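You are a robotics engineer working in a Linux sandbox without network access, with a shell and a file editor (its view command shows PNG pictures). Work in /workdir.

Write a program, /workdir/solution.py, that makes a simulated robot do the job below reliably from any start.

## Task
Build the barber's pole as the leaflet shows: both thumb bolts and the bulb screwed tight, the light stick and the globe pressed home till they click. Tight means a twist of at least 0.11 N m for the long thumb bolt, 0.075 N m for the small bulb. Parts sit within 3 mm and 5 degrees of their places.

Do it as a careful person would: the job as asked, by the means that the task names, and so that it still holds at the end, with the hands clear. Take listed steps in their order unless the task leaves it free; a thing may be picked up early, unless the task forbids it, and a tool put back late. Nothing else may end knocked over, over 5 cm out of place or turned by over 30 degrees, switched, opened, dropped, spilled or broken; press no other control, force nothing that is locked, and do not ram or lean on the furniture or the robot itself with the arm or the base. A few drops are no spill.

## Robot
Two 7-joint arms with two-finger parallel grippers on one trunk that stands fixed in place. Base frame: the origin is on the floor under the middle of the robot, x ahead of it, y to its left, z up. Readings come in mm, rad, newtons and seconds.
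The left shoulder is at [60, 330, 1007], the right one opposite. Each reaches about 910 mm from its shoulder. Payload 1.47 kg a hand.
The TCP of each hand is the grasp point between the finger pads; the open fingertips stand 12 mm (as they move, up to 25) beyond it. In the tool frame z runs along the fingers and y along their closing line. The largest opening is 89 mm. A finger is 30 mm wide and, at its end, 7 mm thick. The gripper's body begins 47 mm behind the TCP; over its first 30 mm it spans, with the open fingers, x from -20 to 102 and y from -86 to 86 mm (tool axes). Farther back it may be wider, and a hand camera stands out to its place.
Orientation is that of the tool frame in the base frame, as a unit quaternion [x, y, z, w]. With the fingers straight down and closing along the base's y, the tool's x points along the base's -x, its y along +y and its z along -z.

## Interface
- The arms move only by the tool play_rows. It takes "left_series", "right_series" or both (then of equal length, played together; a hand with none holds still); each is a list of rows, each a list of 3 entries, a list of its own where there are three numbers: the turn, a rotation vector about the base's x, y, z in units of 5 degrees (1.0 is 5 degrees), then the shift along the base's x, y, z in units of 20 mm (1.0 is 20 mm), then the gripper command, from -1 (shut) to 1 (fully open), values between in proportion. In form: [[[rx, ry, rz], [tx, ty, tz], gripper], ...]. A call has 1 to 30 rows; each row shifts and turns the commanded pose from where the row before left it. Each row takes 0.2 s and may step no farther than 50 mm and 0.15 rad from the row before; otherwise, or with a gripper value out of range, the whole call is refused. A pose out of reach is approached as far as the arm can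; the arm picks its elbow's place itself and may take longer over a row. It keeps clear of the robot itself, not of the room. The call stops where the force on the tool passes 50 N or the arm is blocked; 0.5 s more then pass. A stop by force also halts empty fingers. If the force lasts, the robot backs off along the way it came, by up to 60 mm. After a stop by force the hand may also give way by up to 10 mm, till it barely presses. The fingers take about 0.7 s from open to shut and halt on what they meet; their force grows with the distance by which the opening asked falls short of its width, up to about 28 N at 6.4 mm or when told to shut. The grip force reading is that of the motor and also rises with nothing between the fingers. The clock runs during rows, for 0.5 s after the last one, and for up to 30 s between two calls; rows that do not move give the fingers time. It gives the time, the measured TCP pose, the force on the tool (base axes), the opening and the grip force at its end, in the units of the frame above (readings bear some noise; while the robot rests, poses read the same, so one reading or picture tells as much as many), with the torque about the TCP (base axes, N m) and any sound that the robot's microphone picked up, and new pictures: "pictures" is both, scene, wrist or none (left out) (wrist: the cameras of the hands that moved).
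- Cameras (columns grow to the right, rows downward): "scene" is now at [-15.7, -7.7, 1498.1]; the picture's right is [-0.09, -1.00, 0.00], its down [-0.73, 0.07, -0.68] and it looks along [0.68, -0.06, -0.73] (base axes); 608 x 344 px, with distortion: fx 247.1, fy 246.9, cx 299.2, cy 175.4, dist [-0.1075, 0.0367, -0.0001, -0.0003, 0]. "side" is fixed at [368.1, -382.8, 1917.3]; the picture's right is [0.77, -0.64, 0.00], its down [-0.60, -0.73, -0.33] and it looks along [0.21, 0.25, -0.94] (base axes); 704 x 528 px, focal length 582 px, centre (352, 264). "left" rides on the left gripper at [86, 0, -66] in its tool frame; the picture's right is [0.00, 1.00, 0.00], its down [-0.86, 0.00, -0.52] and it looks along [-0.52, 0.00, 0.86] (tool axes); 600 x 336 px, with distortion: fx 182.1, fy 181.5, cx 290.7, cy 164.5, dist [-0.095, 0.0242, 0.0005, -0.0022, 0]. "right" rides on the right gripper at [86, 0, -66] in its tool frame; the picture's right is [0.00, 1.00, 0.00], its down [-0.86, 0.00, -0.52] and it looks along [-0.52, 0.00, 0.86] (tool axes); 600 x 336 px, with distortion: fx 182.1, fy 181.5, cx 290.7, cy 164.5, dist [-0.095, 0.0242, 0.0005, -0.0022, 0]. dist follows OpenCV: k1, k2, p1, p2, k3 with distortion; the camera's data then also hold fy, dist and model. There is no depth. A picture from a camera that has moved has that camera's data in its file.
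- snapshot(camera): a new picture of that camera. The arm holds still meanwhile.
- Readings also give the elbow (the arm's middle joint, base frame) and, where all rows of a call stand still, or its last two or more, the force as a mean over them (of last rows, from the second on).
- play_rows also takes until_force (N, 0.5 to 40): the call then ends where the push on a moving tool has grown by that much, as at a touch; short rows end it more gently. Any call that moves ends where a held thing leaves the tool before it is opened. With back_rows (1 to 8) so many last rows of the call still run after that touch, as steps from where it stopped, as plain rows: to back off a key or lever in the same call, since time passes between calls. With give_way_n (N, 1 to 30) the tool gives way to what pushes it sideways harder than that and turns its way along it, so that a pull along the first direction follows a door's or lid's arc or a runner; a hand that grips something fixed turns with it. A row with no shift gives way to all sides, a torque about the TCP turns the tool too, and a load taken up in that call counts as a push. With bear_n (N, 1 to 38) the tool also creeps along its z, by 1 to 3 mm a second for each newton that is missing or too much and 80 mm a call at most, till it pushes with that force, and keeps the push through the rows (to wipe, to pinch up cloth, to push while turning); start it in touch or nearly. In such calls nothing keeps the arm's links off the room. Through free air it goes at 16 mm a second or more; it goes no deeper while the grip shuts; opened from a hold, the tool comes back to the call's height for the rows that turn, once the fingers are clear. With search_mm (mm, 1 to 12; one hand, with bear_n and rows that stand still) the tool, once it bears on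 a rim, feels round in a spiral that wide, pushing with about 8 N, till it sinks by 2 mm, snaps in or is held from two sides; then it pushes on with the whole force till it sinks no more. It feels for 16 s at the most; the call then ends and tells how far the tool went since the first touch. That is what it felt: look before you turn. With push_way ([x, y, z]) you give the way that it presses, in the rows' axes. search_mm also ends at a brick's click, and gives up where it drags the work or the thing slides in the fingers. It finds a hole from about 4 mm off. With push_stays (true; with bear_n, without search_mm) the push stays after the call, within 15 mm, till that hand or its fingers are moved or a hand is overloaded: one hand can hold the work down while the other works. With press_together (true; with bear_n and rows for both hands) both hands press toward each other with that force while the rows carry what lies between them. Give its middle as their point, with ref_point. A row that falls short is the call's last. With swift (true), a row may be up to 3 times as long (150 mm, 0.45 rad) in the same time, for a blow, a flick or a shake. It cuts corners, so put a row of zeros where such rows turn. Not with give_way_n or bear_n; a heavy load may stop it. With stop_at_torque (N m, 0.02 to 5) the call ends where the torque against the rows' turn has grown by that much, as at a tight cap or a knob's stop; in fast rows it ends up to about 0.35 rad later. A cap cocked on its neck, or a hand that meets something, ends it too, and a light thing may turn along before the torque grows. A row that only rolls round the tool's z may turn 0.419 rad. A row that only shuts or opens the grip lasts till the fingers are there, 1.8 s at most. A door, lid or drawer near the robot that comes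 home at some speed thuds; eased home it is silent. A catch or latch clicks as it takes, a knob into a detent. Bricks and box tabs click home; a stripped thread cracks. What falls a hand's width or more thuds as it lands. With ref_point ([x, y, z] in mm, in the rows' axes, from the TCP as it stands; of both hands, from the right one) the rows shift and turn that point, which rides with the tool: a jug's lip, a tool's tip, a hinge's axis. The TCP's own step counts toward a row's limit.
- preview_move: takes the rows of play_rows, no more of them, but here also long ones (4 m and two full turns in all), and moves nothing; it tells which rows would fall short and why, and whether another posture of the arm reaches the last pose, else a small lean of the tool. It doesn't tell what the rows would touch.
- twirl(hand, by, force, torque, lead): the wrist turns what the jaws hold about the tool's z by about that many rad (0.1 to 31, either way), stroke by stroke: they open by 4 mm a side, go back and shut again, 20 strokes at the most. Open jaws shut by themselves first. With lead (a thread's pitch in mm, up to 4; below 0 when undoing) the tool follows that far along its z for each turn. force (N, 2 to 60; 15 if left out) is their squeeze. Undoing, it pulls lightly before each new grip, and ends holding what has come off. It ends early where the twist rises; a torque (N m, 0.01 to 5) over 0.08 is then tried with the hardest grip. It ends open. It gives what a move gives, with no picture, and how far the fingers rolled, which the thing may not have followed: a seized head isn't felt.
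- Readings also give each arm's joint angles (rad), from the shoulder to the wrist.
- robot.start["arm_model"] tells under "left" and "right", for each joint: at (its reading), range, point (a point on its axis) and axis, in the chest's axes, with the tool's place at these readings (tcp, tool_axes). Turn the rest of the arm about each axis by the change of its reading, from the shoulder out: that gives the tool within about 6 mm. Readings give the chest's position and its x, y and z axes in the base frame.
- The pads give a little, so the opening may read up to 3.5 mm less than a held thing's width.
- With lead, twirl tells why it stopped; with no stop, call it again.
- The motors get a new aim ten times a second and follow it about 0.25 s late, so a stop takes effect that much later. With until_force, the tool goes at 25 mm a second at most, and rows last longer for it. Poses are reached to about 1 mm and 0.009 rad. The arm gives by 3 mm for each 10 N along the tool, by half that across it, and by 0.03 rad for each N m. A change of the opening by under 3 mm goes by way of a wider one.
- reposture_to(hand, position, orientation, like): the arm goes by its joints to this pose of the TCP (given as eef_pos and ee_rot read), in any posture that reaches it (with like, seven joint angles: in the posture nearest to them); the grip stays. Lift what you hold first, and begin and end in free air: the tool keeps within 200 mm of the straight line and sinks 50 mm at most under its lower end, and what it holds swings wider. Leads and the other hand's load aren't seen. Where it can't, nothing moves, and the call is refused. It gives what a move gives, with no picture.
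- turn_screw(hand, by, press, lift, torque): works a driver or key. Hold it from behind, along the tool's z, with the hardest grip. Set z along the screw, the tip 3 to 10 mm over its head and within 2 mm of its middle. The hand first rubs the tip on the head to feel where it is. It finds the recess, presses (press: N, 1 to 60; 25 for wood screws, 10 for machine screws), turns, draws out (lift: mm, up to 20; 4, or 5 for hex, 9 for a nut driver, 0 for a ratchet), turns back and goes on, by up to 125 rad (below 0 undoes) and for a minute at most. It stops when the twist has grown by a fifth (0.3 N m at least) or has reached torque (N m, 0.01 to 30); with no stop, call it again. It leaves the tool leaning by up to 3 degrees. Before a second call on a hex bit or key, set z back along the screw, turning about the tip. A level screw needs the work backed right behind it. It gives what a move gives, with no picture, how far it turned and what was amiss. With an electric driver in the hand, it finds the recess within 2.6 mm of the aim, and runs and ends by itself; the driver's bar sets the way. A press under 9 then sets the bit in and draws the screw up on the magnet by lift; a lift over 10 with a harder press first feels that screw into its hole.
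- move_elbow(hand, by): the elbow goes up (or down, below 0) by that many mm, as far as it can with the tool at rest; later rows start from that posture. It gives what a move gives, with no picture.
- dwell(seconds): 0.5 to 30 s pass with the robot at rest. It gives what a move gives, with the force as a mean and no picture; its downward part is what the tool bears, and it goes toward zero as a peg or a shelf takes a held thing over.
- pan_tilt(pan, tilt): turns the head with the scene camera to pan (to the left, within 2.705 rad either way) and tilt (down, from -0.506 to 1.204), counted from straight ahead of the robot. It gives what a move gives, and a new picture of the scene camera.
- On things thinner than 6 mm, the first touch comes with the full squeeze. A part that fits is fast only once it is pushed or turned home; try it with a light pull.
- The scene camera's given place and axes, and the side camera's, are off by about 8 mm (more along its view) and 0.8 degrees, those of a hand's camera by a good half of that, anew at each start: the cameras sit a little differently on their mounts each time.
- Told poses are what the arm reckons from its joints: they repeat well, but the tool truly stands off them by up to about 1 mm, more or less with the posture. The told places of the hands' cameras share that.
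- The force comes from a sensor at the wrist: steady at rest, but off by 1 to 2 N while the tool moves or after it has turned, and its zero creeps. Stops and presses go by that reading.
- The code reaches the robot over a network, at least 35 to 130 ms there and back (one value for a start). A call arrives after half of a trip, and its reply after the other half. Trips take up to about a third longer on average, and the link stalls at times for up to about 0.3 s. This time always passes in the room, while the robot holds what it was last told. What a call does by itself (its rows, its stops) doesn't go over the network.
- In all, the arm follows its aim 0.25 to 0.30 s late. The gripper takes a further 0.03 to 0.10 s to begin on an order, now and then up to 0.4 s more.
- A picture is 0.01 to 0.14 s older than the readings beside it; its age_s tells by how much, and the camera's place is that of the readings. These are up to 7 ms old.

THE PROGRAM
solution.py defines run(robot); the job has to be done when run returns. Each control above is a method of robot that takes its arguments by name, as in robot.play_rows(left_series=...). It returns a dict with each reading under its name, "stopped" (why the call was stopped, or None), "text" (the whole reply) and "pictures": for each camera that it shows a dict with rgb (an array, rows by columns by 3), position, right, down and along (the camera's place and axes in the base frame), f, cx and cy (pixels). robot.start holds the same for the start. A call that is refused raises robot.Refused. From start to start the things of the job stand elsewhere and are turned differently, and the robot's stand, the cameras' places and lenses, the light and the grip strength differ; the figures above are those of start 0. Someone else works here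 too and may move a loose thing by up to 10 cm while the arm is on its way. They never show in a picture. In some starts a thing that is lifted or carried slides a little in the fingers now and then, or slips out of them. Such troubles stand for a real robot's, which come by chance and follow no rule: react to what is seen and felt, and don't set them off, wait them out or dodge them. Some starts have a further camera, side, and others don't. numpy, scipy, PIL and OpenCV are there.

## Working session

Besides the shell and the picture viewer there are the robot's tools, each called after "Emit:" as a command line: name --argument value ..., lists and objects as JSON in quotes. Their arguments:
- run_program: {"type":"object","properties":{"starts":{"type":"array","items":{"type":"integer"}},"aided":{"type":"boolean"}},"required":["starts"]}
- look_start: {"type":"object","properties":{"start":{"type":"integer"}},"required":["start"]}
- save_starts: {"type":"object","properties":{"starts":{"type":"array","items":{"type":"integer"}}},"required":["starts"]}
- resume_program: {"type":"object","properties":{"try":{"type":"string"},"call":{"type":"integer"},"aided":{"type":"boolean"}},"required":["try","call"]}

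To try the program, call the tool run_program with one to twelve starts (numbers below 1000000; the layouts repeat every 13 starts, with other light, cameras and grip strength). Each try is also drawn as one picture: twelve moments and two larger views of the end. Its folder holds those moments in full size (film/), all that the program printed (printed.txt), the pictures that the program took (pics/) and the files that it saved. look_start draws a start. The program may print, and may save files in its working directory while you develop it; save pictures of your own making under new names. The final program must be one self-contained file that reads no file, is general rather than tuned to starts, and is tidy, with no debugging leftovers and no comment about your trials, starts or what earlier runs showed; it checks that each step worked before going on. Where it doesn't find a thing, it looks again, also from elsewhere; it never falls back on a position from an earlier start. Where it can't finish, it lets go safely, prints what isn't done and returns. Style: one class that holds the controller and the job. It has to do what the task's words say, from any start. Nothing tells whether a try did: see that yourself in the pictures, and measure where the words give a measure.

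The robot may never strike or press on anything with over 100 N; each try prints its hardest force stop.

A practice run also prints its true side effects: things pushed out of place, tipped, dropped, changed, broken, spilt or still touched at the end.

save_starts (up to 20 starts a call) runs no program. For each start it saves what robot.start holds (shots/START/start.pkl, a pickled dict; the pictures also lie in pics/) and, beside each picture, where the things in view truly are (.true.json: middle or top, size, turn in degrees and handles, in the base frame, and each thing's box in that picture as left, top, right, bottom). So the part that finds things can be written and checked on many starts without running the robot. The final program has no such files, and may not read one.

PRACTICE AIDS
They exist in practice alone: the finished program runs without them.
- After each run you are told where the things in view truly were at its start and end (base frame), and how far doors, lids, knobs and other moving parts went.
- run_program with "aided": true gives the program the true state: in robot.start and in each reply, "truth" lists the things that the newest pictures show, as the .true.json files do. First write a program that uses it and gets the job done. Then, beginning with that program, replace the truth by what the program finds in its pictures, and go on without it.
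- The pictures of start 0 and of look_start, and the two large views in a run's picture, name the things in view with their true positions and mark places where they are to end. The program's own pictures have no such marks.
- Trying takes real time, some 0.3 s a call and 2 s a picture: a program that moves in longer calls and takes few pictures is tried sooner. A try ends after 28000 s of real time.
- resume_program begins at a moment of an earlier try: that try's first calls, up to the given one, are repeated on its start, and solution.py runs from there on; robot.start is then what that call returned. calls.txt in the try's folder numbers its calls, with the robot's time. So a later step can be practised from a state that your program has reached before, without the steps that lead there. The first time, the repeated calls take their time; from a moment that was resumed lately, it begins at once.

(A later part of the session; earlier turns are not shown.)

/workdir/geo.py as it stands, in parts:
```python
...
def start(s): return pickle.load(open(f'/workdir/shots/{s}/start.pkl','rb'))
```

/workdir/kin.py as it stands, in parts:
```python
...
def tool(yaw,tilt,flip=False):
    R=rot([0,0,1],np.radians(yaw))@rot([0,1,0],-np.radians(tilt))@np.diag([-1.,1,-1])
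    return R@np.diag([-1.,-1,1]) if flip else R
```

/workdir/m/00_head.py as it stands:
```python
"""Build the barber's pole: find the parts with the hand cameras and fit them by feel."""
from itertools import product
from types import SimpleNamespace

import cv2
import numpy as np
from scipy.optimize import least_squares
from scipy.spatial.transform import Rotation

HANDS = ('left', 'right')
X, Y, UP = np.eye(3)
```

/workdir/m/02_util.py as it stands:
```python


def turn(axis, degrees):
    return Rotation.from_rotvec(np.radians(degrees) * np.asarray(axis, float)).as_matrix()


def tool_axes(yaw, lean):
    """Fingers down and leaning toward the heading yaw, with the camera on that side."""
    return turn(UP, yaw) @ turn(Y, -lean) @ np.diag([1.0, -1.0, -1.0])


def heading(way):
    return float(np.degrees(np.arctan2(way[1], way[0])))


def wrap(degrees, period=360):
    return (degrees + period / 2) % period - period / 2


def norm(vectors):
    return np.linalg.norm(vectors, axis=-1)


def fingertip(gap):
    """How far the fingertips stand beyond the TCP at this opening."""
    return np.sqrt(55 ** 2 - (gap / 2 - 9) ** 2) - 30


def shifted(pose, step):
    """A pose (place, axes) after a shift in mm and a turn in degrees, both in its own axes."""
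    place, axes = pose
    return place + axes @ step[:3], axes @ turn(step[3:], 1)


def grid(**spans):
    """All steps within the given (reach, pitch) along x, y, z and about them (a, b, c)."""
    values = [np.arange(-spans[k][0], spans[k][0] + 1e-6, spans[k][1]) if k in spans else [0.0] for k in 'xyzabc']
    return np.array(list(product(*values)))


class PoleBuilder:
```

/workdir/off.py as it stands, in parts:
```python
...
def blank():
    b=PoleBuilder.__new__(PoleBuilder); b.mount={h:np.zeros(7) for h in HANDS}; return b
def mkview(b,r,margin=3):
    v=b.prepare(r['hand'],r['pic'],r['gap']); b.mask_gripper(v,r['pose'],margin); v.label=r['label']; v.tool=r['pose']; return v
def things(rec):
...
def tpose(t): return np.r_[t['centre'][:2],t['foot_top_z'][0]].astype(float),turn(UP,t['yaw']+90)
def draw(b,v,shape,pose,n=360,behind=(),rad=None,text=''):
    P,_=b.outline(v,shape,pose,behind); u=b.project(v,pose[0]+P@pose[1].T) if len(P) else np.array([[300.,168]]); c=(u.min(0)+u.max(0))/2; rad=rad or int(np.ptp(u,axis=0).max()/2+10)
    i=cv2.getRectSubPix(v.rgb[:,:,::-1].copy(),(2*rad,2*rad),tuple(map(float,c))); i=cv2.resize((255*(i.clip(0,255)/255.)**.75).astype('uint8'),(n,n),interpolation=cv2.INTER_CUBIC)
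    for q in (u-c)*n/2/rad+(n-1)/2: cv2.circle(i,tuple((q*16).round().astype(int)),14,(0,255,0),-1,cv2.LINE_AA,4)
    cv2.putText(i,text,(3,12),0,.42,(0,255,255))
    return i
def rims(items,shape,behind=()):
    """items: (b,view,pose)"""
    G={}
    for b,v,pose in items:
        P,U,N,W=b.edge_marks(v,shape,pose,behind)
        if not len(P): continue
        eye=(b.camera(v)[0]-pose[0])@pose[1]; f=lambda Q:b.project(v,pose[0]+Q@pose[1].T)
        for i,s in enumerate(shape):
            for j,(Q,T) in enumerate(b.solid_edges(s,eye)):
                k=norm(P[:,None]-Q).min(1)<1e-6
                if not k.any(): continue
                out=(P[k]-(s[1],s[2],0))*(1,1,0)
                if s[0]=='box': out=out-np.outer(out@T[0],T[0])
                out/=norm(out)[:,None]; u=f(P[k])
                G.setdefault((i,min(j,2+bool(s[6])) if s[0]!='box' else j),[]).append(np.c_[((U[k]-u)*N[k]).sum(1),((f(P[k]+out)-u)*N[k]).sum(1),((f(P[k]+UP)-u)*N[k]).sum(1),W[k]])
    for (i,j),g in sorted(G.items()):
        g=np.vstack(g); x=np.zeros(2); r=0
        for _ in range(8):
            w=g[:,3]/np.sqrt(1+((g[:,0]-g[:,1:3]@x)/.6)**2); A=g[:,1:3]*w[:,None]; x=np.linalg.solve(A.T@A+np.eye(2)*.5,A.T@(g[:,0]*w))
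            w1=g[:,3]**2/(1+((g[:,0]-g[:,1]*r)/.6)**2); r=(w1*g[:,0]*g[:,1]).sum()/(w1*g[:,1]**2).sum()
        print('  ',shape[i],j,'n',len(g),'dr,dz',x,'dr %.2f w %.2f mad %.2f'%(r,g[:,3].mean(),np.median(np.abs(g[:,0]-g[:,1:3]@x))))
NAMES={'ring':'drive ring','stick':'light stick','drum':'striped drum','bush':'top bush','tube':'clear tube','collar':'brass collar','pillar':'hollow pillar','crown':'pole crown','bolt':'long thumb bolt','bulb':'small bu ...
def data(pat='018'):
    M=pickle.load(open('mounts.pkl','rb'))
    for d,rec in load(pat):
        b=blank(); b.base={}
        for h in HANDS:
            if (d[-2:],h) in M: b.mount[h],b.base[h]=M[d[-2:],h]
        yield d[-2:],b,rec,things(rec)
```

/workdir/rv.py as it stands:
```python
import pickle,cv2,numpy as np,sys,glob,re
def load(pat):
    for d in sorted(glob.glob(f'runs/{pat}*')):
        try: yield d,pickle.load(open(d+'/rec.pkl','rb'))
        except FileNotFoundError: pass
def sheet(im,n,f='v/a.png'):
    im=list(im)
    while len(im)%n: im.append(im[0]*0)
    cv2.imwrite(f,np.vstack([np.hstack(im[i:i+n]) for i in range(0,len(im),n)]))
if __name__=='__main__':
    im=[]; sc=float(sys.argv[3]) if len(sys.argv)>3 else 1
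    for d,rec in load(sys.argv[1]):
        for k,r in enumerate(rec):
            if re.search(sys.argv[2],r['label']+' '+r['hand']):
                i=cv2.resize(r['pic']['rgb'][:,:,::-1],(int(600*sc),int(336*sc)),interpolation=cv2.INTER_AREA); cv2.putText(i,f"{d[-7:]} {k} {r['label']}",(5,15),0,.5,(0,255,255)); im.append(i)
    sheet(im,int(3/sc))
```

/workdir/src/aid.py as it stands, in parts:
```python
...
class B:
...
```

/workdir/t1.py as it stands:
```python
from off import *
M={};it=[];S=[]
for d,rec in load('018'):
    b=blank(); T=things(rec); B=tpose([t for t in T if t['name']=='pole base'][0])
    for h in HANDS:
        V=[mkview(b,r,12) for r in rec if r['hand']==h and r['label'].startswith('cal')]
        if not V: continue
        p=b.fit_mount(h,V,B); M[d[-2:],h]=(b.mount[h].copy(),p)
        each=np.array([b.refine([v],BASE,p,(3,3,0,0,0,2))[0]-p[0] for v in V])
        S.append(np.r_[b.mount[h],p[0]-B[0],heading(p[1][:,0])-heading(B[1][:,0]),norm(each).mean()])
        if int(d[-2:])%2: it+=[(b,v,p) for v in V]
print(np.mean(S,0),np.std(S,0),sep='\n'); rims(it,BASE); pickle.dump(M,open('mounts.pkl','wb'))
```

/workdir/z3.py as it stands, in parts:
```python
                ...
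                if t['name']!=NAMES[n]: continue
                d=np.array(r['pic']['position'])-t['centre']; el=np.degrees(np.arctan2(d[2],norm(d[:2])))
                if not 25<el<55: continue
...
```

View /workdir/v/a.png

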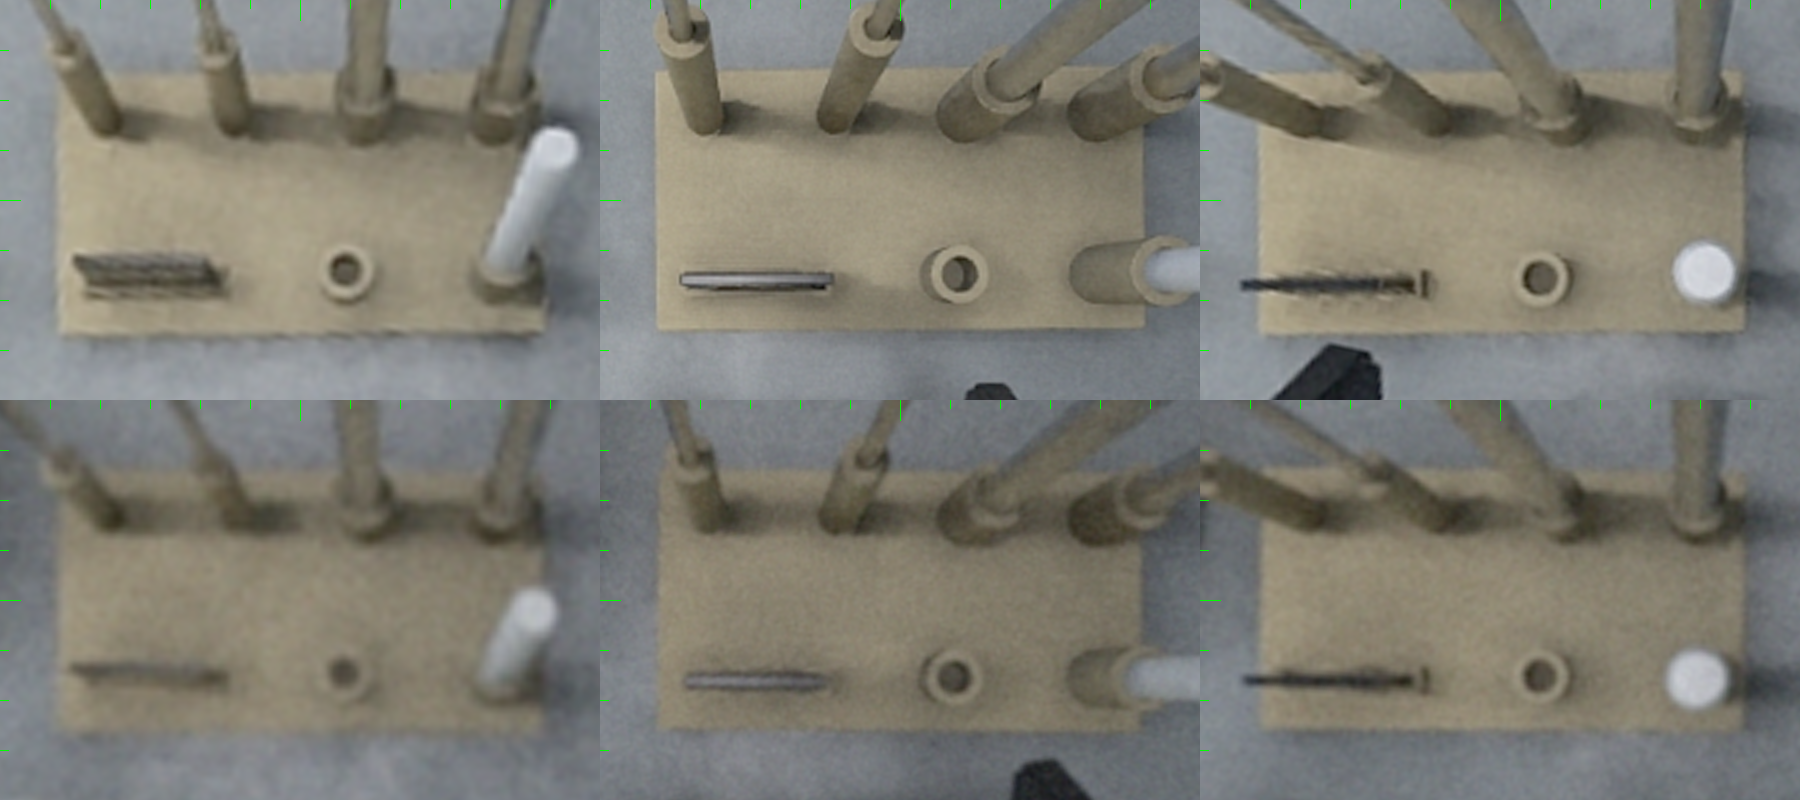

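```bash
cd /workdir && cat > m/01_shapes.py <<'E'

# Shapes are lists of solids (kind, x, y, bottom, top, a, b), in mm from the middle of a thing's foot,
# with x toward its back. A rod, glass or ball has radius a and bore b; a box has half sides a and b.
SHAPES = {
    'base': [('rod', 0, 0, 10, 36, 62, 0), ('rod', 0, 0, 37, 39.5, 22.4, 0), ('rod', 0, 0, 43, 58, 10.9, 8),
             ('rod', 0, 45, 36, 58, 10.9, 8), ('rod', 0, -45, 36, 58, 10.9, 8), ('box', -46.5, 0, 36, 44.3, 4.5, 28.8)],
    'rack': [('box', 0, 0, 0, 9, 52, 97.5), ('rod', 33, 78, 9, 69, 6.5, 0), ('rod', 33, 26, 9, 69, 6.5, 0),
             ('rod', 33, -26, 9, 40, 11, 0), ('rod', 33, -78, 9, 40, 11, 0), ('rod', -31, -78, 9, 39, 11, 0),
             ('rod', -31, -18, 9, 21, 10.3, 6.6), ('box', -33, 58, 9, 19, 4.5, 28.8)],
    'ring': [('rod', 0, 0, 0, 5, 19.4, 11.2), ('rod', 0, 0, 5, 20, 16.1, 11)],
    'stick': [('rod', 0, 0, 0, 128, 6.7, 0)],
    'drum': [('rod', 0, 0, 0, 118, 19, 16.5)],
    'bush': [('rod', 0, 0, 0, 6, 16.4, 7.5), ('rod', 0, 0, 6, 16, 18.7, 7.4)],
    'tube': [('glass', 0, 0, 0, 150, 24.6, 0)],
    'collar': [('rod', 0, 0, 0, 18, 29.1, 26.2)],
    'pillar': [('rod', 0, 0, 0, 142, 6.8, 3.8)],
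    'crown': [('rod', 0, 0, 0, 14, 28.8, 0), ('rod', 0, 0, 24, 38, 11.7, 6.9),
              ('rod', 0, 45, 0, 14.5, 11.6, 4), ('rod', 0, -45, 0, 14.5, 11.6, 4)],
    'bolt': [('rod', 0, 0, 0, 155, 3, 0), ('rod', 0, 0, 155, 173, 9.6, 0)],
    'bulb': [('rod', 0, 0, 0, 14, 6, 0), ('ball', 0, 0, 13.5, 41, 11, 0), ('rod', 0, 0, 41, 42.5, 8.2, 0)],
    'globe': [('rod', 0, 0, 0, 12, 15.8, 0), ('ball', 0, 0, 9, 65, 27.9, 0)],
    'plate': [('box', 0, 0, 0, 34, 2, 25)],
}
RACKED = {'stick': (-31, -78), 'pillar 1': (33, -78), 'pillar 2': (33, -26),
          'bolt 1': (33, 26), 'bolt 2': (33, 78), 'plate': (-33, 58)}
RACK_FLOOR = 9
E
python - <<'E'
s=open('/workdir/m/02_util.py').read()
s=s.replace('''

class PoleBuilder:''','''

def shape_of(name, x=0, y=0, z=0):
    return [(kind, u + x, v + y, bottom + z, top + z, a, b) for kind, u, v, bottom, top, a, b in SHAPES[name.split()[0]]]


def solid_edges(solid, eye):
    """Points and directions along the rims and flanks of one solid, as seen from eye."""
    kind, x, y, bottom, top, a, b = solid
    middle = np.array([x, y, 0.0])

    def line(start, end):
        count = int(np.clip(norm(end - start) / 4, 2, 20))
        share = (np.arange(count)[:, None] + 0.5) / count
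        return start + share * (end - start), np.tile((end - start) / norm(end - start), (count, 1))

    def loop(centre, u, v):
        angle = np.linspace(0, 2 * np.pi, int(np.clip(2.5 * norm(u), 20, 60)), endpoint=False)[:, None]
        return centre + np.cos(angle) * u + np.sin(angle) * v, (np.cos(angle) * v - np.sin(angle) * u) / norm(u)

    if kind == 'box':
        corners = middle + np.array([(a, b, top), (-a, b, top), (-a, -b, top), (a, -b, top)])
        return [line(corners[k - 1], corners[k]) for k in range(4)]
    if kind == 'ball':
        centre, size = middle + UP * (bottom + top) / 2, np.array([a, a, (top - bottom) / 2])
        sight = (eye - centre) / size
        u, v = np.linalg.svd(sight[None])[2][1:] * np.sqrt(max(1 - 1 / (sight @ sight), 0.01))
        return [loop(centre + size * sight / (sight @ sight), size * u, size * v)]
    edges = [loop(middle + z * UP, r * X, r * Y) for z, r in ((top, a), (top, b), (bottom, a)) if r]
    away = norm((eye - middle)[:2])
    if away > 1.2 * a and top - bottom > 8:
        for side in (-1, 1):
            flank = middle + a * turn(UP, heading(eye - middle) + side * np.degrees(np.arccos(a / away))) @ X
            edges.append(line(flank + bottom * UP, flank + top * UP))
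    return edges


def outline(shape, eye, behind=()):
    """The edges of a shape that eye can see, all in the shape's axes. The solids in behind only hide edges."""
    points, ways = map(np.vstack, zip(*(edge for solid in shape for edge in solid_edges(solid, eye))))
    sight = eye - points
    sight[np.abs(sight[:, 2]) < 1e-3, 2] = 1e-3
    seen = np.ones(len(points), bool)
    for kind, x, y, bottom, top, a, b in [*shape, *behind]:
        if kind in ('glass', 'box'):
            continue
        inset = (0.3 * (top - bottom), 0.1 * a) if kind == 'ball' else (0.5, 0.3)
        span = np.sort((np.array([[bottom + inset[0]], [top - inset[0]]]) - points[:, 2]) / sight[:, 2], axis=0)
        span = span.clip(0, 1)
        flat = points[:, :2] - (x, y)
        nearest = np.clip(-(flat * sight[:, :2]).sum(1) / (norm(sight[:, :2]) ** 2 + 1e-9), *span)
        off_axis = norm(flat + np.array([nearest, *span])[..., None] * sight[:, :2])
        seen &= (span[1] <= span[0]) | (off_axis[0] > a - inset[1]) | (off_axis.max(0) < b)
    return points[seen], ways[seen]


def slopes_and_grain(image):
    """The colour slopes of an image, and its edges as vectors of the doubled angle, 1 long at most."""
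    du, dv = (cv2.Scharr(image, -1, *way, scale=1 / 32) for way in ((1, 0), (0, 1)))
    uu, vv, uv = (np.einsum('ijk,ijk->ij', *pair) for pair in ((du, du), (dv, dv), (du, dv)))
    return (du, dv), np.dstack([uu - vv, 2 * uv]) / (uu + vv + 0.02 ** 2)[..., None]


def doubled(normals):
    u, v = normals[..., 0], normals[..., 1]
    return np.stack([u * u - v * v, 2 * u * v], -1)


def sample(image, pixels, mode=cv2.INTER_LINEAR):
    """The image at a table of pixels; zero outside it."""
    return cv2.remap(image, pixels.astype(np.float32), None, mode)


class PoleBuilder:''')
open('/workdir/m/02_util.py','w').write(s)
E
cat > m/30_edges.py <<'E'

    # ---------------------------------------------------------------- measuring in a picture

    def prepare(self, hand, picture, tool, gap):
        """A picture with its camera, its edges and a mask of what the gripper leaves free."""
        rgb = picture['rgb'].astype(np.float32)
        image = cv2.GaussianBlur(rgb, (0, 0), 0.7) / float(np.percentile(rgb[:220], 70))
        told = (np.array(picture['position'], float), np.array([picture[k] for k in ('right', 'down', 'along')], float).T)
        view = SimpleNamespace(hand=hand, image=image, lens=picture, told=told)
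        free = np.zeros(image.shape[:2], np.float32)
        free[3:int(0.86 * len(free)), 3:-3] = 1
        inner, tip = gap / 2, fingertip(gap)
        sections = [(inner, inner + 7, tip, 15), (inner, inner + 13, tip - 36, 15),
                    (inner, inner + 36, tip - 58, 19), (12, 60, -78, 19)]
        for side, k in product((-1, 1), range(3)):
            corners = [(x, side * y, z) for near, far, z, half in sections[k:k + 2]
                       for y in (near, far) for x in (-half, half)]
            pixels = self.project(view, tool[0] + np.array(corners) @ tool[1].T)
            cv2.fillConvexPoly(free, cv2.convexHull(pixels.round().astype(np.int32)), 0)
        view.free = cv2.erode(free, np.ones((7, 7) if self.mount[hand].any() else (25, 25)))
        view.slopes, grain = slopes_and_grain(image)
        view.grain = grain * view.free[..., None]
        return view

    def camera(self, view):
        return shifted(view.told, self.mount[view.hand])

    def project(self, view, points):
        eye, axes = self.camera(view)
        local = (points - eye) @ axes
        x, y = np.clip(np.moveaxis(local[..., :2] / np.maximum(local[..., 2:], 1), -1, 0), -5, 5)
        k1, k2, p1, p2, k3 = view.lens['dist']
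        r2 = x * x + y * y
        radial = 1 + r2 * (k1 + r2 * (k2 + r2 * k3))
        u = view.lens['f'] * (x * radial + 2 * p1 * x * y + p2 * (r2 + 2 * x * x)) + view.lens['cx']
        v = view.lens['fy'] * (y * radial + 2 * p2 * x * y + p1 * (r2 + 2 * y * y)) + view.lens['cy']
        return np.stack([u, v], -1)

    def visible(self, view, shape, pose, behind=()):
        """The part of a shape's outline that is in the picture, and what share of the outline that is."""
        place, axes = pose
        points, ways = outline(shape, (self.camera(view)[0] - place) @ axes, behind)
        if not len(points):
            return points, ways, 0.0
        seen = sample(view.free, self.project(view, place + points @ axes.T)[None])[0] > 0.9
        return points[seen], ways[seen], seen.mean()

    def trace(self, view, points, ways):
        """Pixels of edge points, and the picture's unit normals across the edges."""
        pixels = self.project(view, points)
        along = self.project(view, points + 0.5 * ways) - pixels
        return pixels, along[..., ::-1] * (1, -1) / (norm(along)[..., None] + 1e-9)

    def search(self, views, shape, pose, *grids, behind=()):
        """Try one grid of steps after the other. Gives the best pose and how well its edges match (1 at best)."""
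        for steps in grids:
            place, axes = pose
            turns = (axes @ Rotation.from_rotvec(steps[:, 3:], degrees=True).as_matrix()).transpose(0, 2, 1)
            scores, weight = np.zeros(len(steps)), 0.05
            for view in views:
                points, ways, share = self.visible(view, shape, pose, behind)
                if share:
                    moved = (place + steps[:, :3] @ axes.T)[:, None] + points @ turns
                    pixels, normals = self.trace(view, moved, ways @ turns)
                    scores += share * (sample(view.grain, pixels) * doubled(normals)).sum(2).mean(1)
                    weight += share
            pose = shifted(pose, steps[scores.argmax()])
        return pose, scores.max() / weight

    def edge_marks(self, view, shape, pose, behind=()):
        """For each point of the outline: the nearest edge in the picture, its normal and a weight."""
        points, ways, share = self.visible(view, shape, pose, behind)
        if not share:
            return points, np.zeros((0, 2)), np.zeros((0, 2)), np.zeros(0)
        pixels, normals = self.trace(view, pose[0] + points @ pose[1].T, ways @ pose[1].T)
        across = np.arange(-2.5, 2.6, 0.125)
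        path = pixels[:, None] + across[:, None] * normals[:, None]
        slope = norm(sum(sample(view.slopes[k], path, cv2.INTER_CUBIC) * normals[:, k, None, None] for k in (0, 1)))
        slope = cv2.GaussianBlur(slope, (13, 1), 2.5)
        crest = np.zeros(slope.shape, bool)
        crest[:, 2:-2] = (slope[:, 2:-2] >= slope[:, 1:-3]) & (slope[:, 2:-2] >= slope[:, 3:-1])
        best = (crest * slope * np.exp(-0.5 * across ** 2)).argmax(1)
        strength = (crest * slope)[np.arange(len(best)), best]
        return points, pixels + across[best, None] * normals, normals, strength ** 2 / (strength ** 2 + 0.025 ** 2)

    def misses(self, view, marks, pose):
        """Weighted pixel errors of edge marks, with far ones damped."""
        points, pixels, normals, weights = marks
        miss = ((self.project(view, pose[0] + points @ pose[1].T) - pixels) * normals).sum(1)
        return weights * np.sign(miss) * np.sqrt(np.log1p((miss / 0.5) ** 2))

    def refine(self, views, shape, pose, doubt, behind=(), pivot=0.0):
        """Fit the pose to the edges. doubt: its six uncertainties, the turns about a point pivot mm up its axis."""
        doubt = np.array(doubt, float)
        lever = pivot * np.eye(6)[2]

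        def posed(step):
            return shifted(shifted(pose, step * doubt + lever), -lever)

        def errors(step, marks):
            return np.concatenate([step] + [self.misses(v, m, posed(step)) for v, m in zip(views, marks)])

        step = np.zeros(6)
        for _ in range(3):
            marks = [self.edge_marks(view, shape, posed(step), behind) for view in views]
            step = least_squares(errors, step, args=(marks,), max_nfev=8).x
        return posed(step)

    def fit_mount(self, hand, views, base):
        """Find how the hand's camera really sits, and where the base is, from several views of the base."""
        shape, doubt = SHAPES['base'], np.array([4, 4, 6, 0.5, 0.5, 0.5])
        marks = []
        for view in views:
            pose, _ = self.search([view], shape, base, grid(x=(18, 1.5), y=(18, 1.5), z=(12, 6)),
                                  grid(x=(2, 1), y=(2, 1), z=(6, 3), c=(4, 2)))
            marks.append(self.edge_marks(view, shape, self.refine([view], shape, pose, (3, 3, 3, 1, 1, 2))))

        def posed(values):
            return shifted(base, np.r_[values[6:9], 0, 0, values[9]])

        def errors(values):
            self.mount[hand] = values[:6] * doubt
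            return np.concatenate([values[:6]] + [self.misses(v, m, posed(values)) for v, m in zip(views, marks)])

        values = least_squares(errors, np.zeros(10)).x
        errors(values)
        marks = [self.edge_marks(view, shape, posed(values)) for view in views]
        values = least_squares(errors, values).x
        errors(values)
        return posed(values)
E
cat > m/40_survey.py <<'E'

    # ---------------------------------------------------------------- finding things on the table

    def chart(self, views, low, high):
        """A map of the table between two corners, to be filled from these views."""
        cells = np.dstack(np.meshgrid(*(np.arange(a, b, CELL) for a, b in zip(low[:2], high[:2]))))
        return SimpleNamespace(views=views, cells=cells, layers={})

    def flatten(self, chart, view, z):
        """A view as if all of it lay at height z, and how much each cell of that counts."""
        points = np.dstack([chart.cells, np.full(chart.cells.shape[:2], z)])
        pixels = self.project(view, points)
        sight = self.camera(view)[0] - points
        return sample(view.image, pixels), sample(view.free, pixels) * (sight[..., 2] / norm(sight)).clip(0) ** 4

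    def layer(self, chart, z):
        """The edges on which the views agree at height z."""
        if z not in chart.layers:
            total, weight = 0.0, 0.15
            for view in chart.views:
                image, counts = self.flatten(chart, view, z)
                total, weight = total + slopes_and_grain(image)[1] * counts[..., None], weight + counts[..., None]
            chart.layers[z] = np.float32(total / weight)
        return chart.layers[z]

    def scan(self, chart, shape, stances, count=4):
        """The likeliest poses of a shape with their scores, best first. A stance is (height of the foot, axes)."""
        best = np.zeros(chart.cells.shape[:2], np.float32)
        which = np.zeros(best.shape, int)
        for number, (height, axes) in enumerate(stances):
            points, ways = (part @ axes.T for part in outline(shape, 5000 * axes[2]))
            spots = (points[:, :2] / CELL).round().astype(int)
            reach = np.abs(spots).max()
            levels = 5 * ((points[:, 2] + height) / 5).round()
            score = 0.0
            for z in np.unique(levels):
                kernel = np.zeros((2 * reach + 1, 2 * reach + 1, 2), np.float32)
                np.add.at(kernel, tuple(spots[levels == z, ::-1].T + reach), -doubled(ways[levels == z]) / len(points))
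                score += sum(cv2.filter2D(self.layer(chart, z)[..., k], -1, kernel[..., k]) for k in (0, 1))
            which[score > best] = number
            best = np.maximum(best, score)
        found = []
        for _ in range(count):
            cell = np.unravel_index(best.argmax(), best.shape)
            height, axes = stances[which[cell]]
            place = np.r_[chart.cells[cell], height]
            views = sorted(chart.views, key=lambda view: norm(view.told[0] - place))[:6]
            pose, score = self.search(views, shape, (place, axes), flat_steps(axes, grid(x=(3, 1.5), y=(3, 1.5), c=(4, 2))))
            found.append((score, pose, best[cell]))
            best[norm(chart.cells - place[:2]) < 25] = -1
        return sorted(found, key=lambda item: -item[0])
E
python - <<'E'
s=open('/workdir/m/02_util.py').read()
s=s.replace('''def shape_of(''','''def flat_steps(axes, steps):
    """Steps given in the room's axes, as steps in these axes."""
    return np.hstack([steps[:, :3] @ axes, steps[:, 3:] @ axes])


def shape_of(''')
open('/workdir/m/02_util.py','w').write(s)
s=open('/workdir/off.py').read()
s=s.replace("np.zeros(7)","np.zeros(6)").replace("v=b.prepare(r['hand'],r['pic'],r['gap']); b.mask_gripper(v,r['pose'],margin);","v=b.prepare(r['hand'],r['pic'],r['pose'],r['gap']); v.rgb=r['pic']['rgb'].astype('float32');").replace("P,_=b.outline(","P,_,_=b.visible(").replace("b.solid_edges","solid_edges")
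s+='''BASE=SHAPES['base']
def rackpose(T):
    P=[t for t in T if t['name'] in('hollow pillar','long thumb bolt')]; A=tpose(P[0])[1]
    return np.r_[np.mean([t['centre'][:2] for t in P],0),740]-33*A[:,0],A
'''
open('/workdir/off.py','w').write(s)
E
echo "CELL = 2.0" >> m/00_head.py
python t1.py | head -2
cat > t3.py <<'E'
from off import *
for s,b,rec,T in data():
    if len(sys.argv)>1 and int(s)%2!=int(sys.argv[1]): continue
    t0=time.time(); B=tpose([t for t in T if t['name']=='pole base'][0]); full={h:b.mount[h].copy() for h in HANDS}; V=[]; o=''
    for h in b.base:
        b.mount[h]=np.zeros(6)
        W=[mkview(b,r) for r in rec if r['hand']==h and r['label'] in('park','survey','cal roll')]
        p=b.fit_mount(h,[v for v in W if b.visible(v,BASE,B)[2]>.7 and norm((v.told[0]-B[0])[:2])<300],B); o+=f' {b.mount[h]-full[h]} z{p[0][2]:.1f}'
        V+=[v for v in W if v.label!='cal roll']
    print(s,o)
    C=np.array([B[0]+B[1]@(x,y,0) for x in(-220,300) for y in(-600,600)]); ch=b.chart(V,C.min(0),C.max(0)); o=''
    for n in ('rack','ring','drum','bush','tube','collar','crown','bulb','globe'):
        sh=SHAPES[n]+([q for k,xy in RACKED.items() for q in shape_of(k,*xy,9)] if n=='rack' else [])
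        yaws=range(-48,49,4) if n=='rack' else range(0,180,6) if n=='crown' else [0]
        F=b.scan(ch,sh,[(740,B[1]@turn(UP,y)) for y in yaws]); P=rackpose(T)[0] if n=='rack' else tpose([t for t in T if t['name']==NAMES[n]][0])[0]
        good=[f for f in F if norm(f[1][0]-P)<8]; bad=[f for f in F if norm(f[1][0]-P)>=8]
        o+=f' {n} '+('%d/%d'%(100*good[0][0],100*good[0][2]) if good else 'MISS')+':%d/%d'%(100*bad[0][0],100*max(f[2] for f in bad))
    print('   ',o,'%.0fs'%(time.time()-t0))
E
(OMP_NUM_THREADS=1 python t3.py 0 > o0.txt 2>&1 & OMP_NUM_THREADS=1 python t3.py 1 > o1.txt 2>&1; wait); cat o0.txt o1.txt
```

```text
[-0.74 -0.6   0.79 -0.25  0.11  0.01  0.15  0.04 -0.11 -0.01  0.19]
[2.71 2.13 4.61 0.29 0.28 0.35 0.86 0.95 0.55 0.21 0.07]
14  [-3.64  0.03  0.52 -0.05  0.78  0.06] z740.6 [ 2.26 -1.97 -1.56 -0.58 -0.56  0.42] z741.9
     rack 52/32:23/13 ring 81/80:77/69 drum 57/52:19/55 bush 79/75:68/78 tube 60/59:40/38 collar 86/80:54/52 crown 52/51:30/33 bulb 59/62:48/73 globe 84/77:61/69 34s
16  [-1.08  1.07 -1.17  0.04  0.26 -0.23] z741.7 [ 0.19  3.28 -0.55  0.64 -0.   -0.19] z740.4
     rack 59/36:23/12 ring 80/76:75/70 drum 70/75:29/48 bush 79/79:75/74 tube 71/62:39/40 collar 87/81:58/56 crown 59/51:30/33 bulb 54/56:53/64 globe 78/72:61/70 35s
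18  [-0.57  0.61 -0.51  0.09  0.09 -0.06] z740.2 [ 0.34  3.33 -1.34  0.59 -0.17  0.29] z741.1
     rack 56/30:7/12 ring 78/72:79/72 drum 69/79:29/50 bush 84/78:70/70 tube 72/64:42/39 collar 85/78:58/53 crown 62/50:31/35 bulb 57/57:55/64 globe 72/60:61/68 35s
20  [-2.    0.04 -0.2  -0.08  0.42  0.05] z741.2 [ 1.27  3.29 -0.41  0.63 -0.33  0.17] z739.0
     rack 51/35:22/12 ring 78/79:77/69 drum 72/77:38/45 bush 78/75:68/76 tube 67/56:40/36 collar 85/80:62/55 crown 52/41:28/32 bulb 57/62:53/63 globe 66/68:59/68 37s
22  [-1.49  0.   -0.92 -0.17  0.37 -0.22] z741.5 [ 1.34  0.78 -0.84  0.   -0.37  0.24] z741.8
     rack 56/37:26/14 ring 77/75:68/60 drum 68/76:34/49 bush 71/65:70/74 tube 57/52:44/42 collar 83/79:54/61 crown 54/48:26/30 bulb 51/59:53/67 globe 72/79:62/67 40s
24  [-1.65 -0.25  0.6  -0.1   0.44 -0.36] z741.1 [ 0.36  3.79 -2.26  0.5  -0.11  0.48] z741.2
     rack 45/31:17/13 ring 79/77:80/73 drum 69/74:35/50 bush 81/78:73/77 tube 65/58:57/60 collar 78/78:56/51 crown 56/45:31/34 bulb 48/57:44/55 globe 65/52:62/68 40s
13  [-0.84  4.11 -2.78  0.46  0.19  0.1 ] z742.4 [ 2.96  0.31 -0.91 -0.06 -0.69  0.38] z741.0
     rack 50/36:21/14 ring 77/68:77/72 drum 74/77:36/43 bush 76/77:71/66 tube 62/51:49/48 collar 77/72:59/56 crown 49/39:30/33 bulb 58/58:55/54 globe 56/75:58/62 38s
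15  [-0.53  2.71 -0.69  0.38  0.21 -0.3 ] z742.5 [ 0.46  1.29 -0.17  0.26 -0.08 -0.08] z739.4
     rack 55/30:24/13 ring 82/77:76/68 drum 79/80:26/55 bush 83/78:73/74 tube 59/70:38/36 collar 89/82:51/46 crown 55/50:31/34 bulb 51/58:58/69 globe 78/73:58/63 36s
17  [-1.8  -1.18 -1.2  -0.5   0.58 -0.71] z742.5
     rack MISS:15/11 ring 73/75:73/75 drum 69/76:40/55 bush 79/82:71/79 tube 69/62:39/42 collar 87/77:72/71 crown 52/43:39/38 bulb 57/65:61/58 globe 93/87:64/64 69s
19  [-1.54  1.05  0.07  0.15  0.34 -0.03] z740.4 [ 2.15  0.96 -0.93  0.04 -0.42 -0.22] z741.4
     rack 54/36:19/15 ring 76/75:78/71 drum 77/82:38/41 bush 82/78:69/74 tube 67/64:38/38 collar 67/73:55/50 crown 51/42:26/29 bulb 53/55:50/56 globe 86/79:58/62 42s
21  [-0.26  3.06 -1.74  0.4   0.05 -0.09] z741.9 [ 1.65  0.32  0.15  0.02 -0.41  0.03] z740.4
     rack 53/36:19/12 ring 79/72:80/75 drum 77/81:20/42 bush 84/80:71/71 tube 79/70:38/38 collar 87/84:48/47 crown 54/43:30/35 bulb 54/65:55/70 globe 80/75:66/68 37s
23  [-0.63  0.86 -0.73 -0.03  0.19  0.12] z741.3 [-3.2   0.95  2.16  0.52  0.76 -0.21] z736.2
     rack 44/28:20/12 ring 69/74:69/68 drum 75/78:32/48 bush 69/71:69/75 tube 63/63:39/38 collar 77/71:55/48 crown 50/40:25/29 bulb 52/73:44/62 globe 65/68:60/59 33s
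25  [-1.52  2.57  0.74  0.55  0.37 -0.13] z740.3 [ 2.13  1.57 -1.95  0.05 -0.48  0.19] z741.8
     rack 55/33:26/13 ring 78/75:81/75 drum 69/66:19/53 bush 82/78:69/74 tube 69/59:38/36 collar 84/75:53/47 crown 58/48:29/30 bulb 64/61:57/71 globe 81/76:57/55 34s
```

```bash
cd /workdir && cat > t4.py <<'E'
from off import *
PR={'base':(33,36),'rack':(12,9),'ring':(13.5,18),'bush':(13,16),'collar':(27.7,14),'bulb':(4,36),'globe':(12,40),'tube':(8,75),'crown':(19,22),'drum':(17.7,118)}
F={n:[] for n in PR}
for s,b,rec,T in data():
    V=[mkview(b,r) for r in rec if r['hand'] in b.base and r['label'] in('park','survey')]
    for n,(r,z) in PR.items():
        P=rackpose(T)[0] if n=='rack' else tpose([t for t in T if t['name']==NAMES.get(n,'pole base')][0])[0]
        a=np.linspace(0,2*np.pi,16,endpoint=False); c=np.c_[np.cos(a),np.sin(a),0*a]; f=[]
        for v in sorted(V,key=lambda v:norm(v.told[0]-P))[:6]:
            u=b.project(v,P+r*c+z*UP)[None]
            if sample(v.free,u).min()<1: continue
            L=np.log(v.image+.03); L=L-L.mean(2,keepdims=True); g=np.median(L[:200:4,::4].reshape(-1,3),0)
            q=np.log(sample(v.image,u)[0].mean(0)+.03)-np.log(np.median(sample(v.image,b.project(v,P+(r*1.5+22+30*(n in('base','rack'))+30*(n=='rack'))*c)[None])[0],0)+.03)
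            w=sample(L,u)[0].mean(0)-g
            f.append([w[0]-w[1],w[2]-w[1],q[0]-q[1],q[2]-q[1],q[1]])
        F[n].append(np.median(f,0))
for n in F: print(n,np.mean(F[n],0),np.min(F[n],0),np.max(F[n],0))
E
python t4.py; python rv.py 018_start17 'park|survey' 1
```

```text
base [ 0.66 -0.    0.62 -0.   -0.68] [ 0.45 -0.01  0.41 -0.01 -1.02] [ 0.89  0.    0.86  0.01 -0.22]
numpy/_core/fromnumeric.py:3860: RuntimeWarning: Mean of empty slice.
  return _methods._mean(a, axis=axis, dtype=dtype,
numpy/_core/_methods.py:144: RuntimeWarning: invalid value encountered in scalar divide
  ret = ret.dtype.type(ret / rcount)
Traceback (most recent call last):
  File "/workdir/t4.py", line 17, in <module>
    for n in F: print(n,np.mean(F[n],0),np.min(F[n],0),np.max(F[n],0))
                        ~~~~~~~^^^^^^^^
ValueError: setting an array element with a sequence. The requested array has an inhomogeneous shape after 1 dimensions. The detected shape was (13,) + inhomogeneous part.
```

View /workdir/v/a.png

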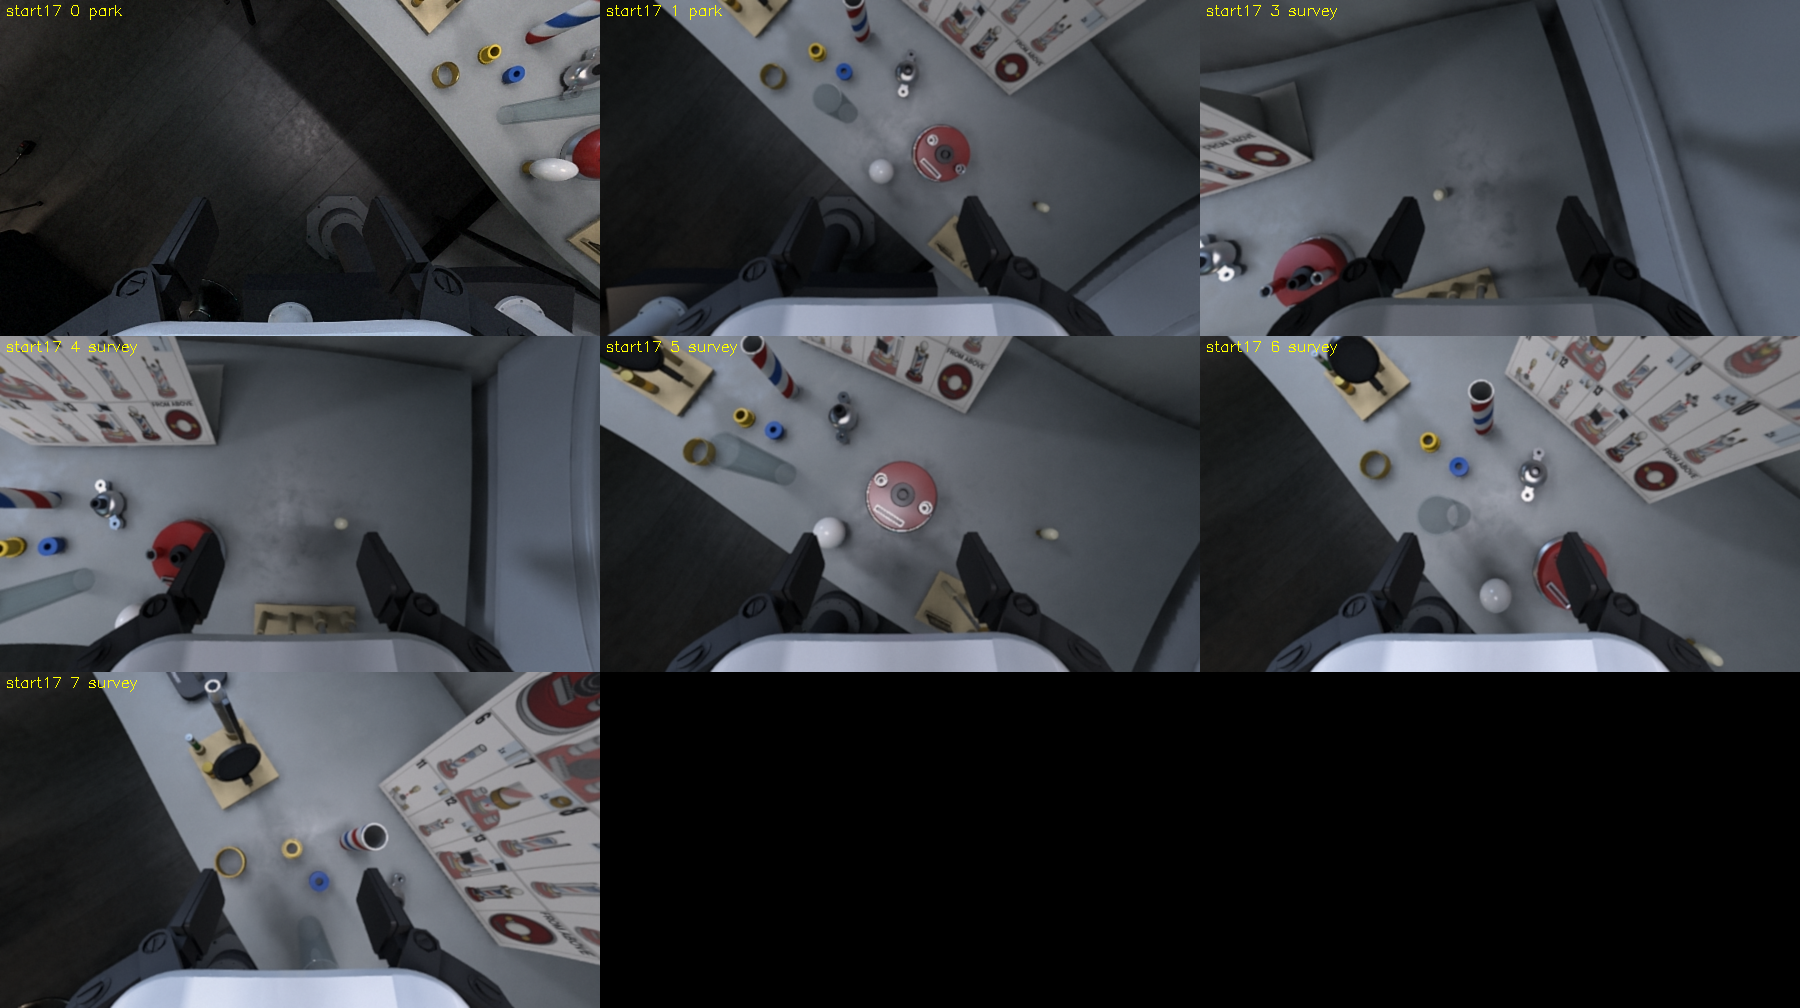

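```bash
cd /workdir && sed -i 's/        F\[n\].append(np.median(f,0))/        if f: F[n].append(np.median(f,0))/' t4.py && python t4.py; python - <<'E'
import pickle
s=pickle.load(open('/workdir/shots/0/start.pkl','rb'))
print({k:v for k,v in s.items() if k not in('pictures','text','arm_model')})
print(s['arm_model']['right'])
print({k:v for k,v in s['pictures']['left'].items() if k!='rgb'})
for i in range(0,33):
    s=pickle.load(open(f'/workdir/shots/{i}/start.pkl','rb')); print(i,s['left_eef_pos'],s['right_eef_pos'],s['chest position']) if i<15 else None
E
```

```text
base [ 0.66 -0.    0.62 -0.   -0.68] [ 0.45 -0.01  0.41 -0.01 -1.02] [ 0.89  0.    0.86  0.01 -0.22]
rack [ 0.12 -0.25  0.1  -0.21  0.11] [ 0.12 -0.26  0.09 -0.22  0.04] [ 0.13 -0.24  0.12 -0.17  0.14]
ring [ 0.16 -0.7   0.15 -0.68  0.14] [ 0.13 -0.95  0.12 -0.89 -0.03] [ 0.19 -0.5   0.18 -0.49  0.22]
bush [-0.35  0.49 -0.34  0.49 -0.38] [-0.48  0.26 -0.48  0.26 -0.52] [-0.06  0.57 -0.07  0.58 -0.09]
collar [ 0.13 -0.38  0.12 -0.36 -0.28] [ 0.1  -0.49  0.09 -0.45 -0.55] [ 0.15 -0.32  0.15 -0.28 -0.01]
bulb [ 0.06 -0.14  0.06 -0.13  0.47] [ 0.04 -0.15  0.03 -0.14  0.36] [ 0.08 -0.13  0.07 -0.12  0.56]
globe [0.02 0.   0.02 0.01 0.47] [ 0.01 -0.02  0.01 -0.02  0.37] [0.04 0.02 0.04 0.02 0.61]
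tube [-0.06  0.01 -0.05  0.   -0.14] [-0.08 -0.   -0.08 -0.01 -0.25] [-0.02  0.02 -0.01  0.01  0.07]
crown [-0.    0.03  0.    0.02 -0.14] [-0.02  0.01 -0.01  0.   -0.24] [ 0.02  0.04  0.02  0.05 -0.03]
drum [ 0.03 -0.01  0.03 -0.01  0.1 ] [ 0.02 -0.02  0.01 -0.02 -0.02] [0.05 0.01 0.04 0.01 0.27]
{'stopped': None, 't': 0.0, 'left_eef_pos': [383.9, 76.0, 1055.9], 'left_ee_rot': [0.0, 1.0, 0.0, 0.0], 'left_force': [0.0, 0.0, 0.0], 'left_torque': [0.0, 0.0, 0.0], 'left_finger_gap': 89.0, 'left_finger_force': 0.1, 'left_joint angles': [0.695, -0.23, -0.026, 2.026, -0.007, 1.344, -2.471], 'left_elbow': [48.9, 341.1, 1304.2], 'right_eef_pos': [287.4, -659.6, 1024.4], 'right_ee_rot': [0.0, 1.0, 0.0, -0.001], 'right_force': [0.0, 0.0, 0.0], 'right_torque': [0.0, 0.0, 0.0], 'right_finger_gap': 89.0, 'right_finger_force': 0.1, 'right_joint angles': [-1.78, -0.356, 0.705, 2.14, 0.236, 1.286, 1.967], 'right_elbow': [106.9, -273.9, 1295.9], 'chest position': [0.0, -0.0, 1007.1], 'chest axes': [[1.0, 0.0, 0.0], [0.0, 1.0, 0.0], [0.0, 0.0, 1.0]], 'head pan, tilt': [-0.089, 0.826]}
{'at': [-1.78041, -0.35517, 0.70581, 2.14012, 0.23597, 1.28561, 1.96768], 'range': [[-3.05433, 3.05433], [-2.02458, 2.05949], [-3.05433, 3.05433], [-0.05236, 3.15905], [-3.05433, 3.05433], [-1.65806, 3.10669], [-3.05433, 3.05433]], 'point': [[60.0, -330.0, 0.0], [60.0, -330.0, 0.0], [81.2, -230.3, 274.7], [106.7, -274.0, 288.6], [258.6, -589.7, 264.1], [258.6, -589.7, 264.1], [287.8, -659.8, 167.0]], 'axis': [[0.0, 0.0, 1.0], [0.9781, -0.208, 0.0], [0.0724, 0.3402, 0.9376], [0.871, 0.4365, -0.2256], [0.3703, -0.8849, -0.2825], [0.9223, 0.3864, -0.0013], [-0.0017, 0.0006, -1.0]], 'slides': [False, False, False, False, False, False, False], 'tcp': [287.5, -659.7, 17.2], 'tool_axes': [[-1.0, 0.0002, 0.0017], [0.0002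, 1.0, 0.0006], [-0.0017, 0.0006, -1.0]]}
{'position': array([ 297.5,   76.3, 1122.2]), 'right': array([-1.1e-03,  1.0e+00,  3.0e-04]), 'down': array([8.561e-01, 8.000e-04, 5.169e-01]), 'along': array([ 0.5169,  0.0009, -0.8561]), 'f': 182.1, 'cx': 290.7, 'cy': 164.5, 'fy': 181.5, 'dist': array([-0.095 ,  0.0242,  0.0005, -0.0022,  0.    ]), 'model': 'radial', 'age_s': 0.044}
0 [383.9, 76.0, 1055.9] [287.4, -659.6, 1024.4] [0.0, -0.0, 1007.1]
1 [451.5, 102.4, 1025.3] [394.8, -242.8, 1098.5] [-0.1, 0.1, 1006.8]
2 [375.6, 111.4, 1072.4] [433.1, -248.6, 1096.2] [-0.1, 0.2, 1006.9]
3 [384.4, 76.2, 1097.6] [437.2, -299.1, 988.8] [0.0, -0.1, 1007.1]
4 [387.2, -57.1, 1097.9] [383.8, -533.2, 1097.9] [0.0, 0.0, 1007.0]
5 [431.1, 168.4, 1014.7] [253.2, -551.4, 1057.8] [0.0, -0.0, 1006.9]
6 [439.8, 143.9, 1060.1] [314.2, -639.1, 1072.7] [-0.1, 0.0, 1006.9]
7 [450.7, 105.6, 1036.1] [372.4, -275.0, 1088.3] [0.1, 0.2, 1007.0]
8 [390.4, 33.3, 1050.3] [385.4, -307.4, 1086.4] [-0.1, -0.0, 1007.0]
9 [377.6, 103.6, 1080.0] [421.3, -190.8, 1058.8] [-0.1, 0.1, 1007.1]
10 [437.4, 150.8, 1065.7] [473.2, -296.6, 990.3] [0.1, 0.0, 1007.1]
11 [430.2, 168.3, 1037.2] [265.6, -540.1, 1098.7] [0.1, 0.0, 1006.9]
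12 [375.3, 111.3, 1067.5] [396.7, -238.6, 1083.0] [-0.2, 0.0, 1007.1]
13 [381.6, 89.7, 1069.5] [435.1, -267.6, 989.8] [-0.1, -0.1, 1007.0]
14 [446.3, 121.4, 1025.0] [251.4, -553.4, 1125.5] [0.1, -0.1, 1007.0]
```

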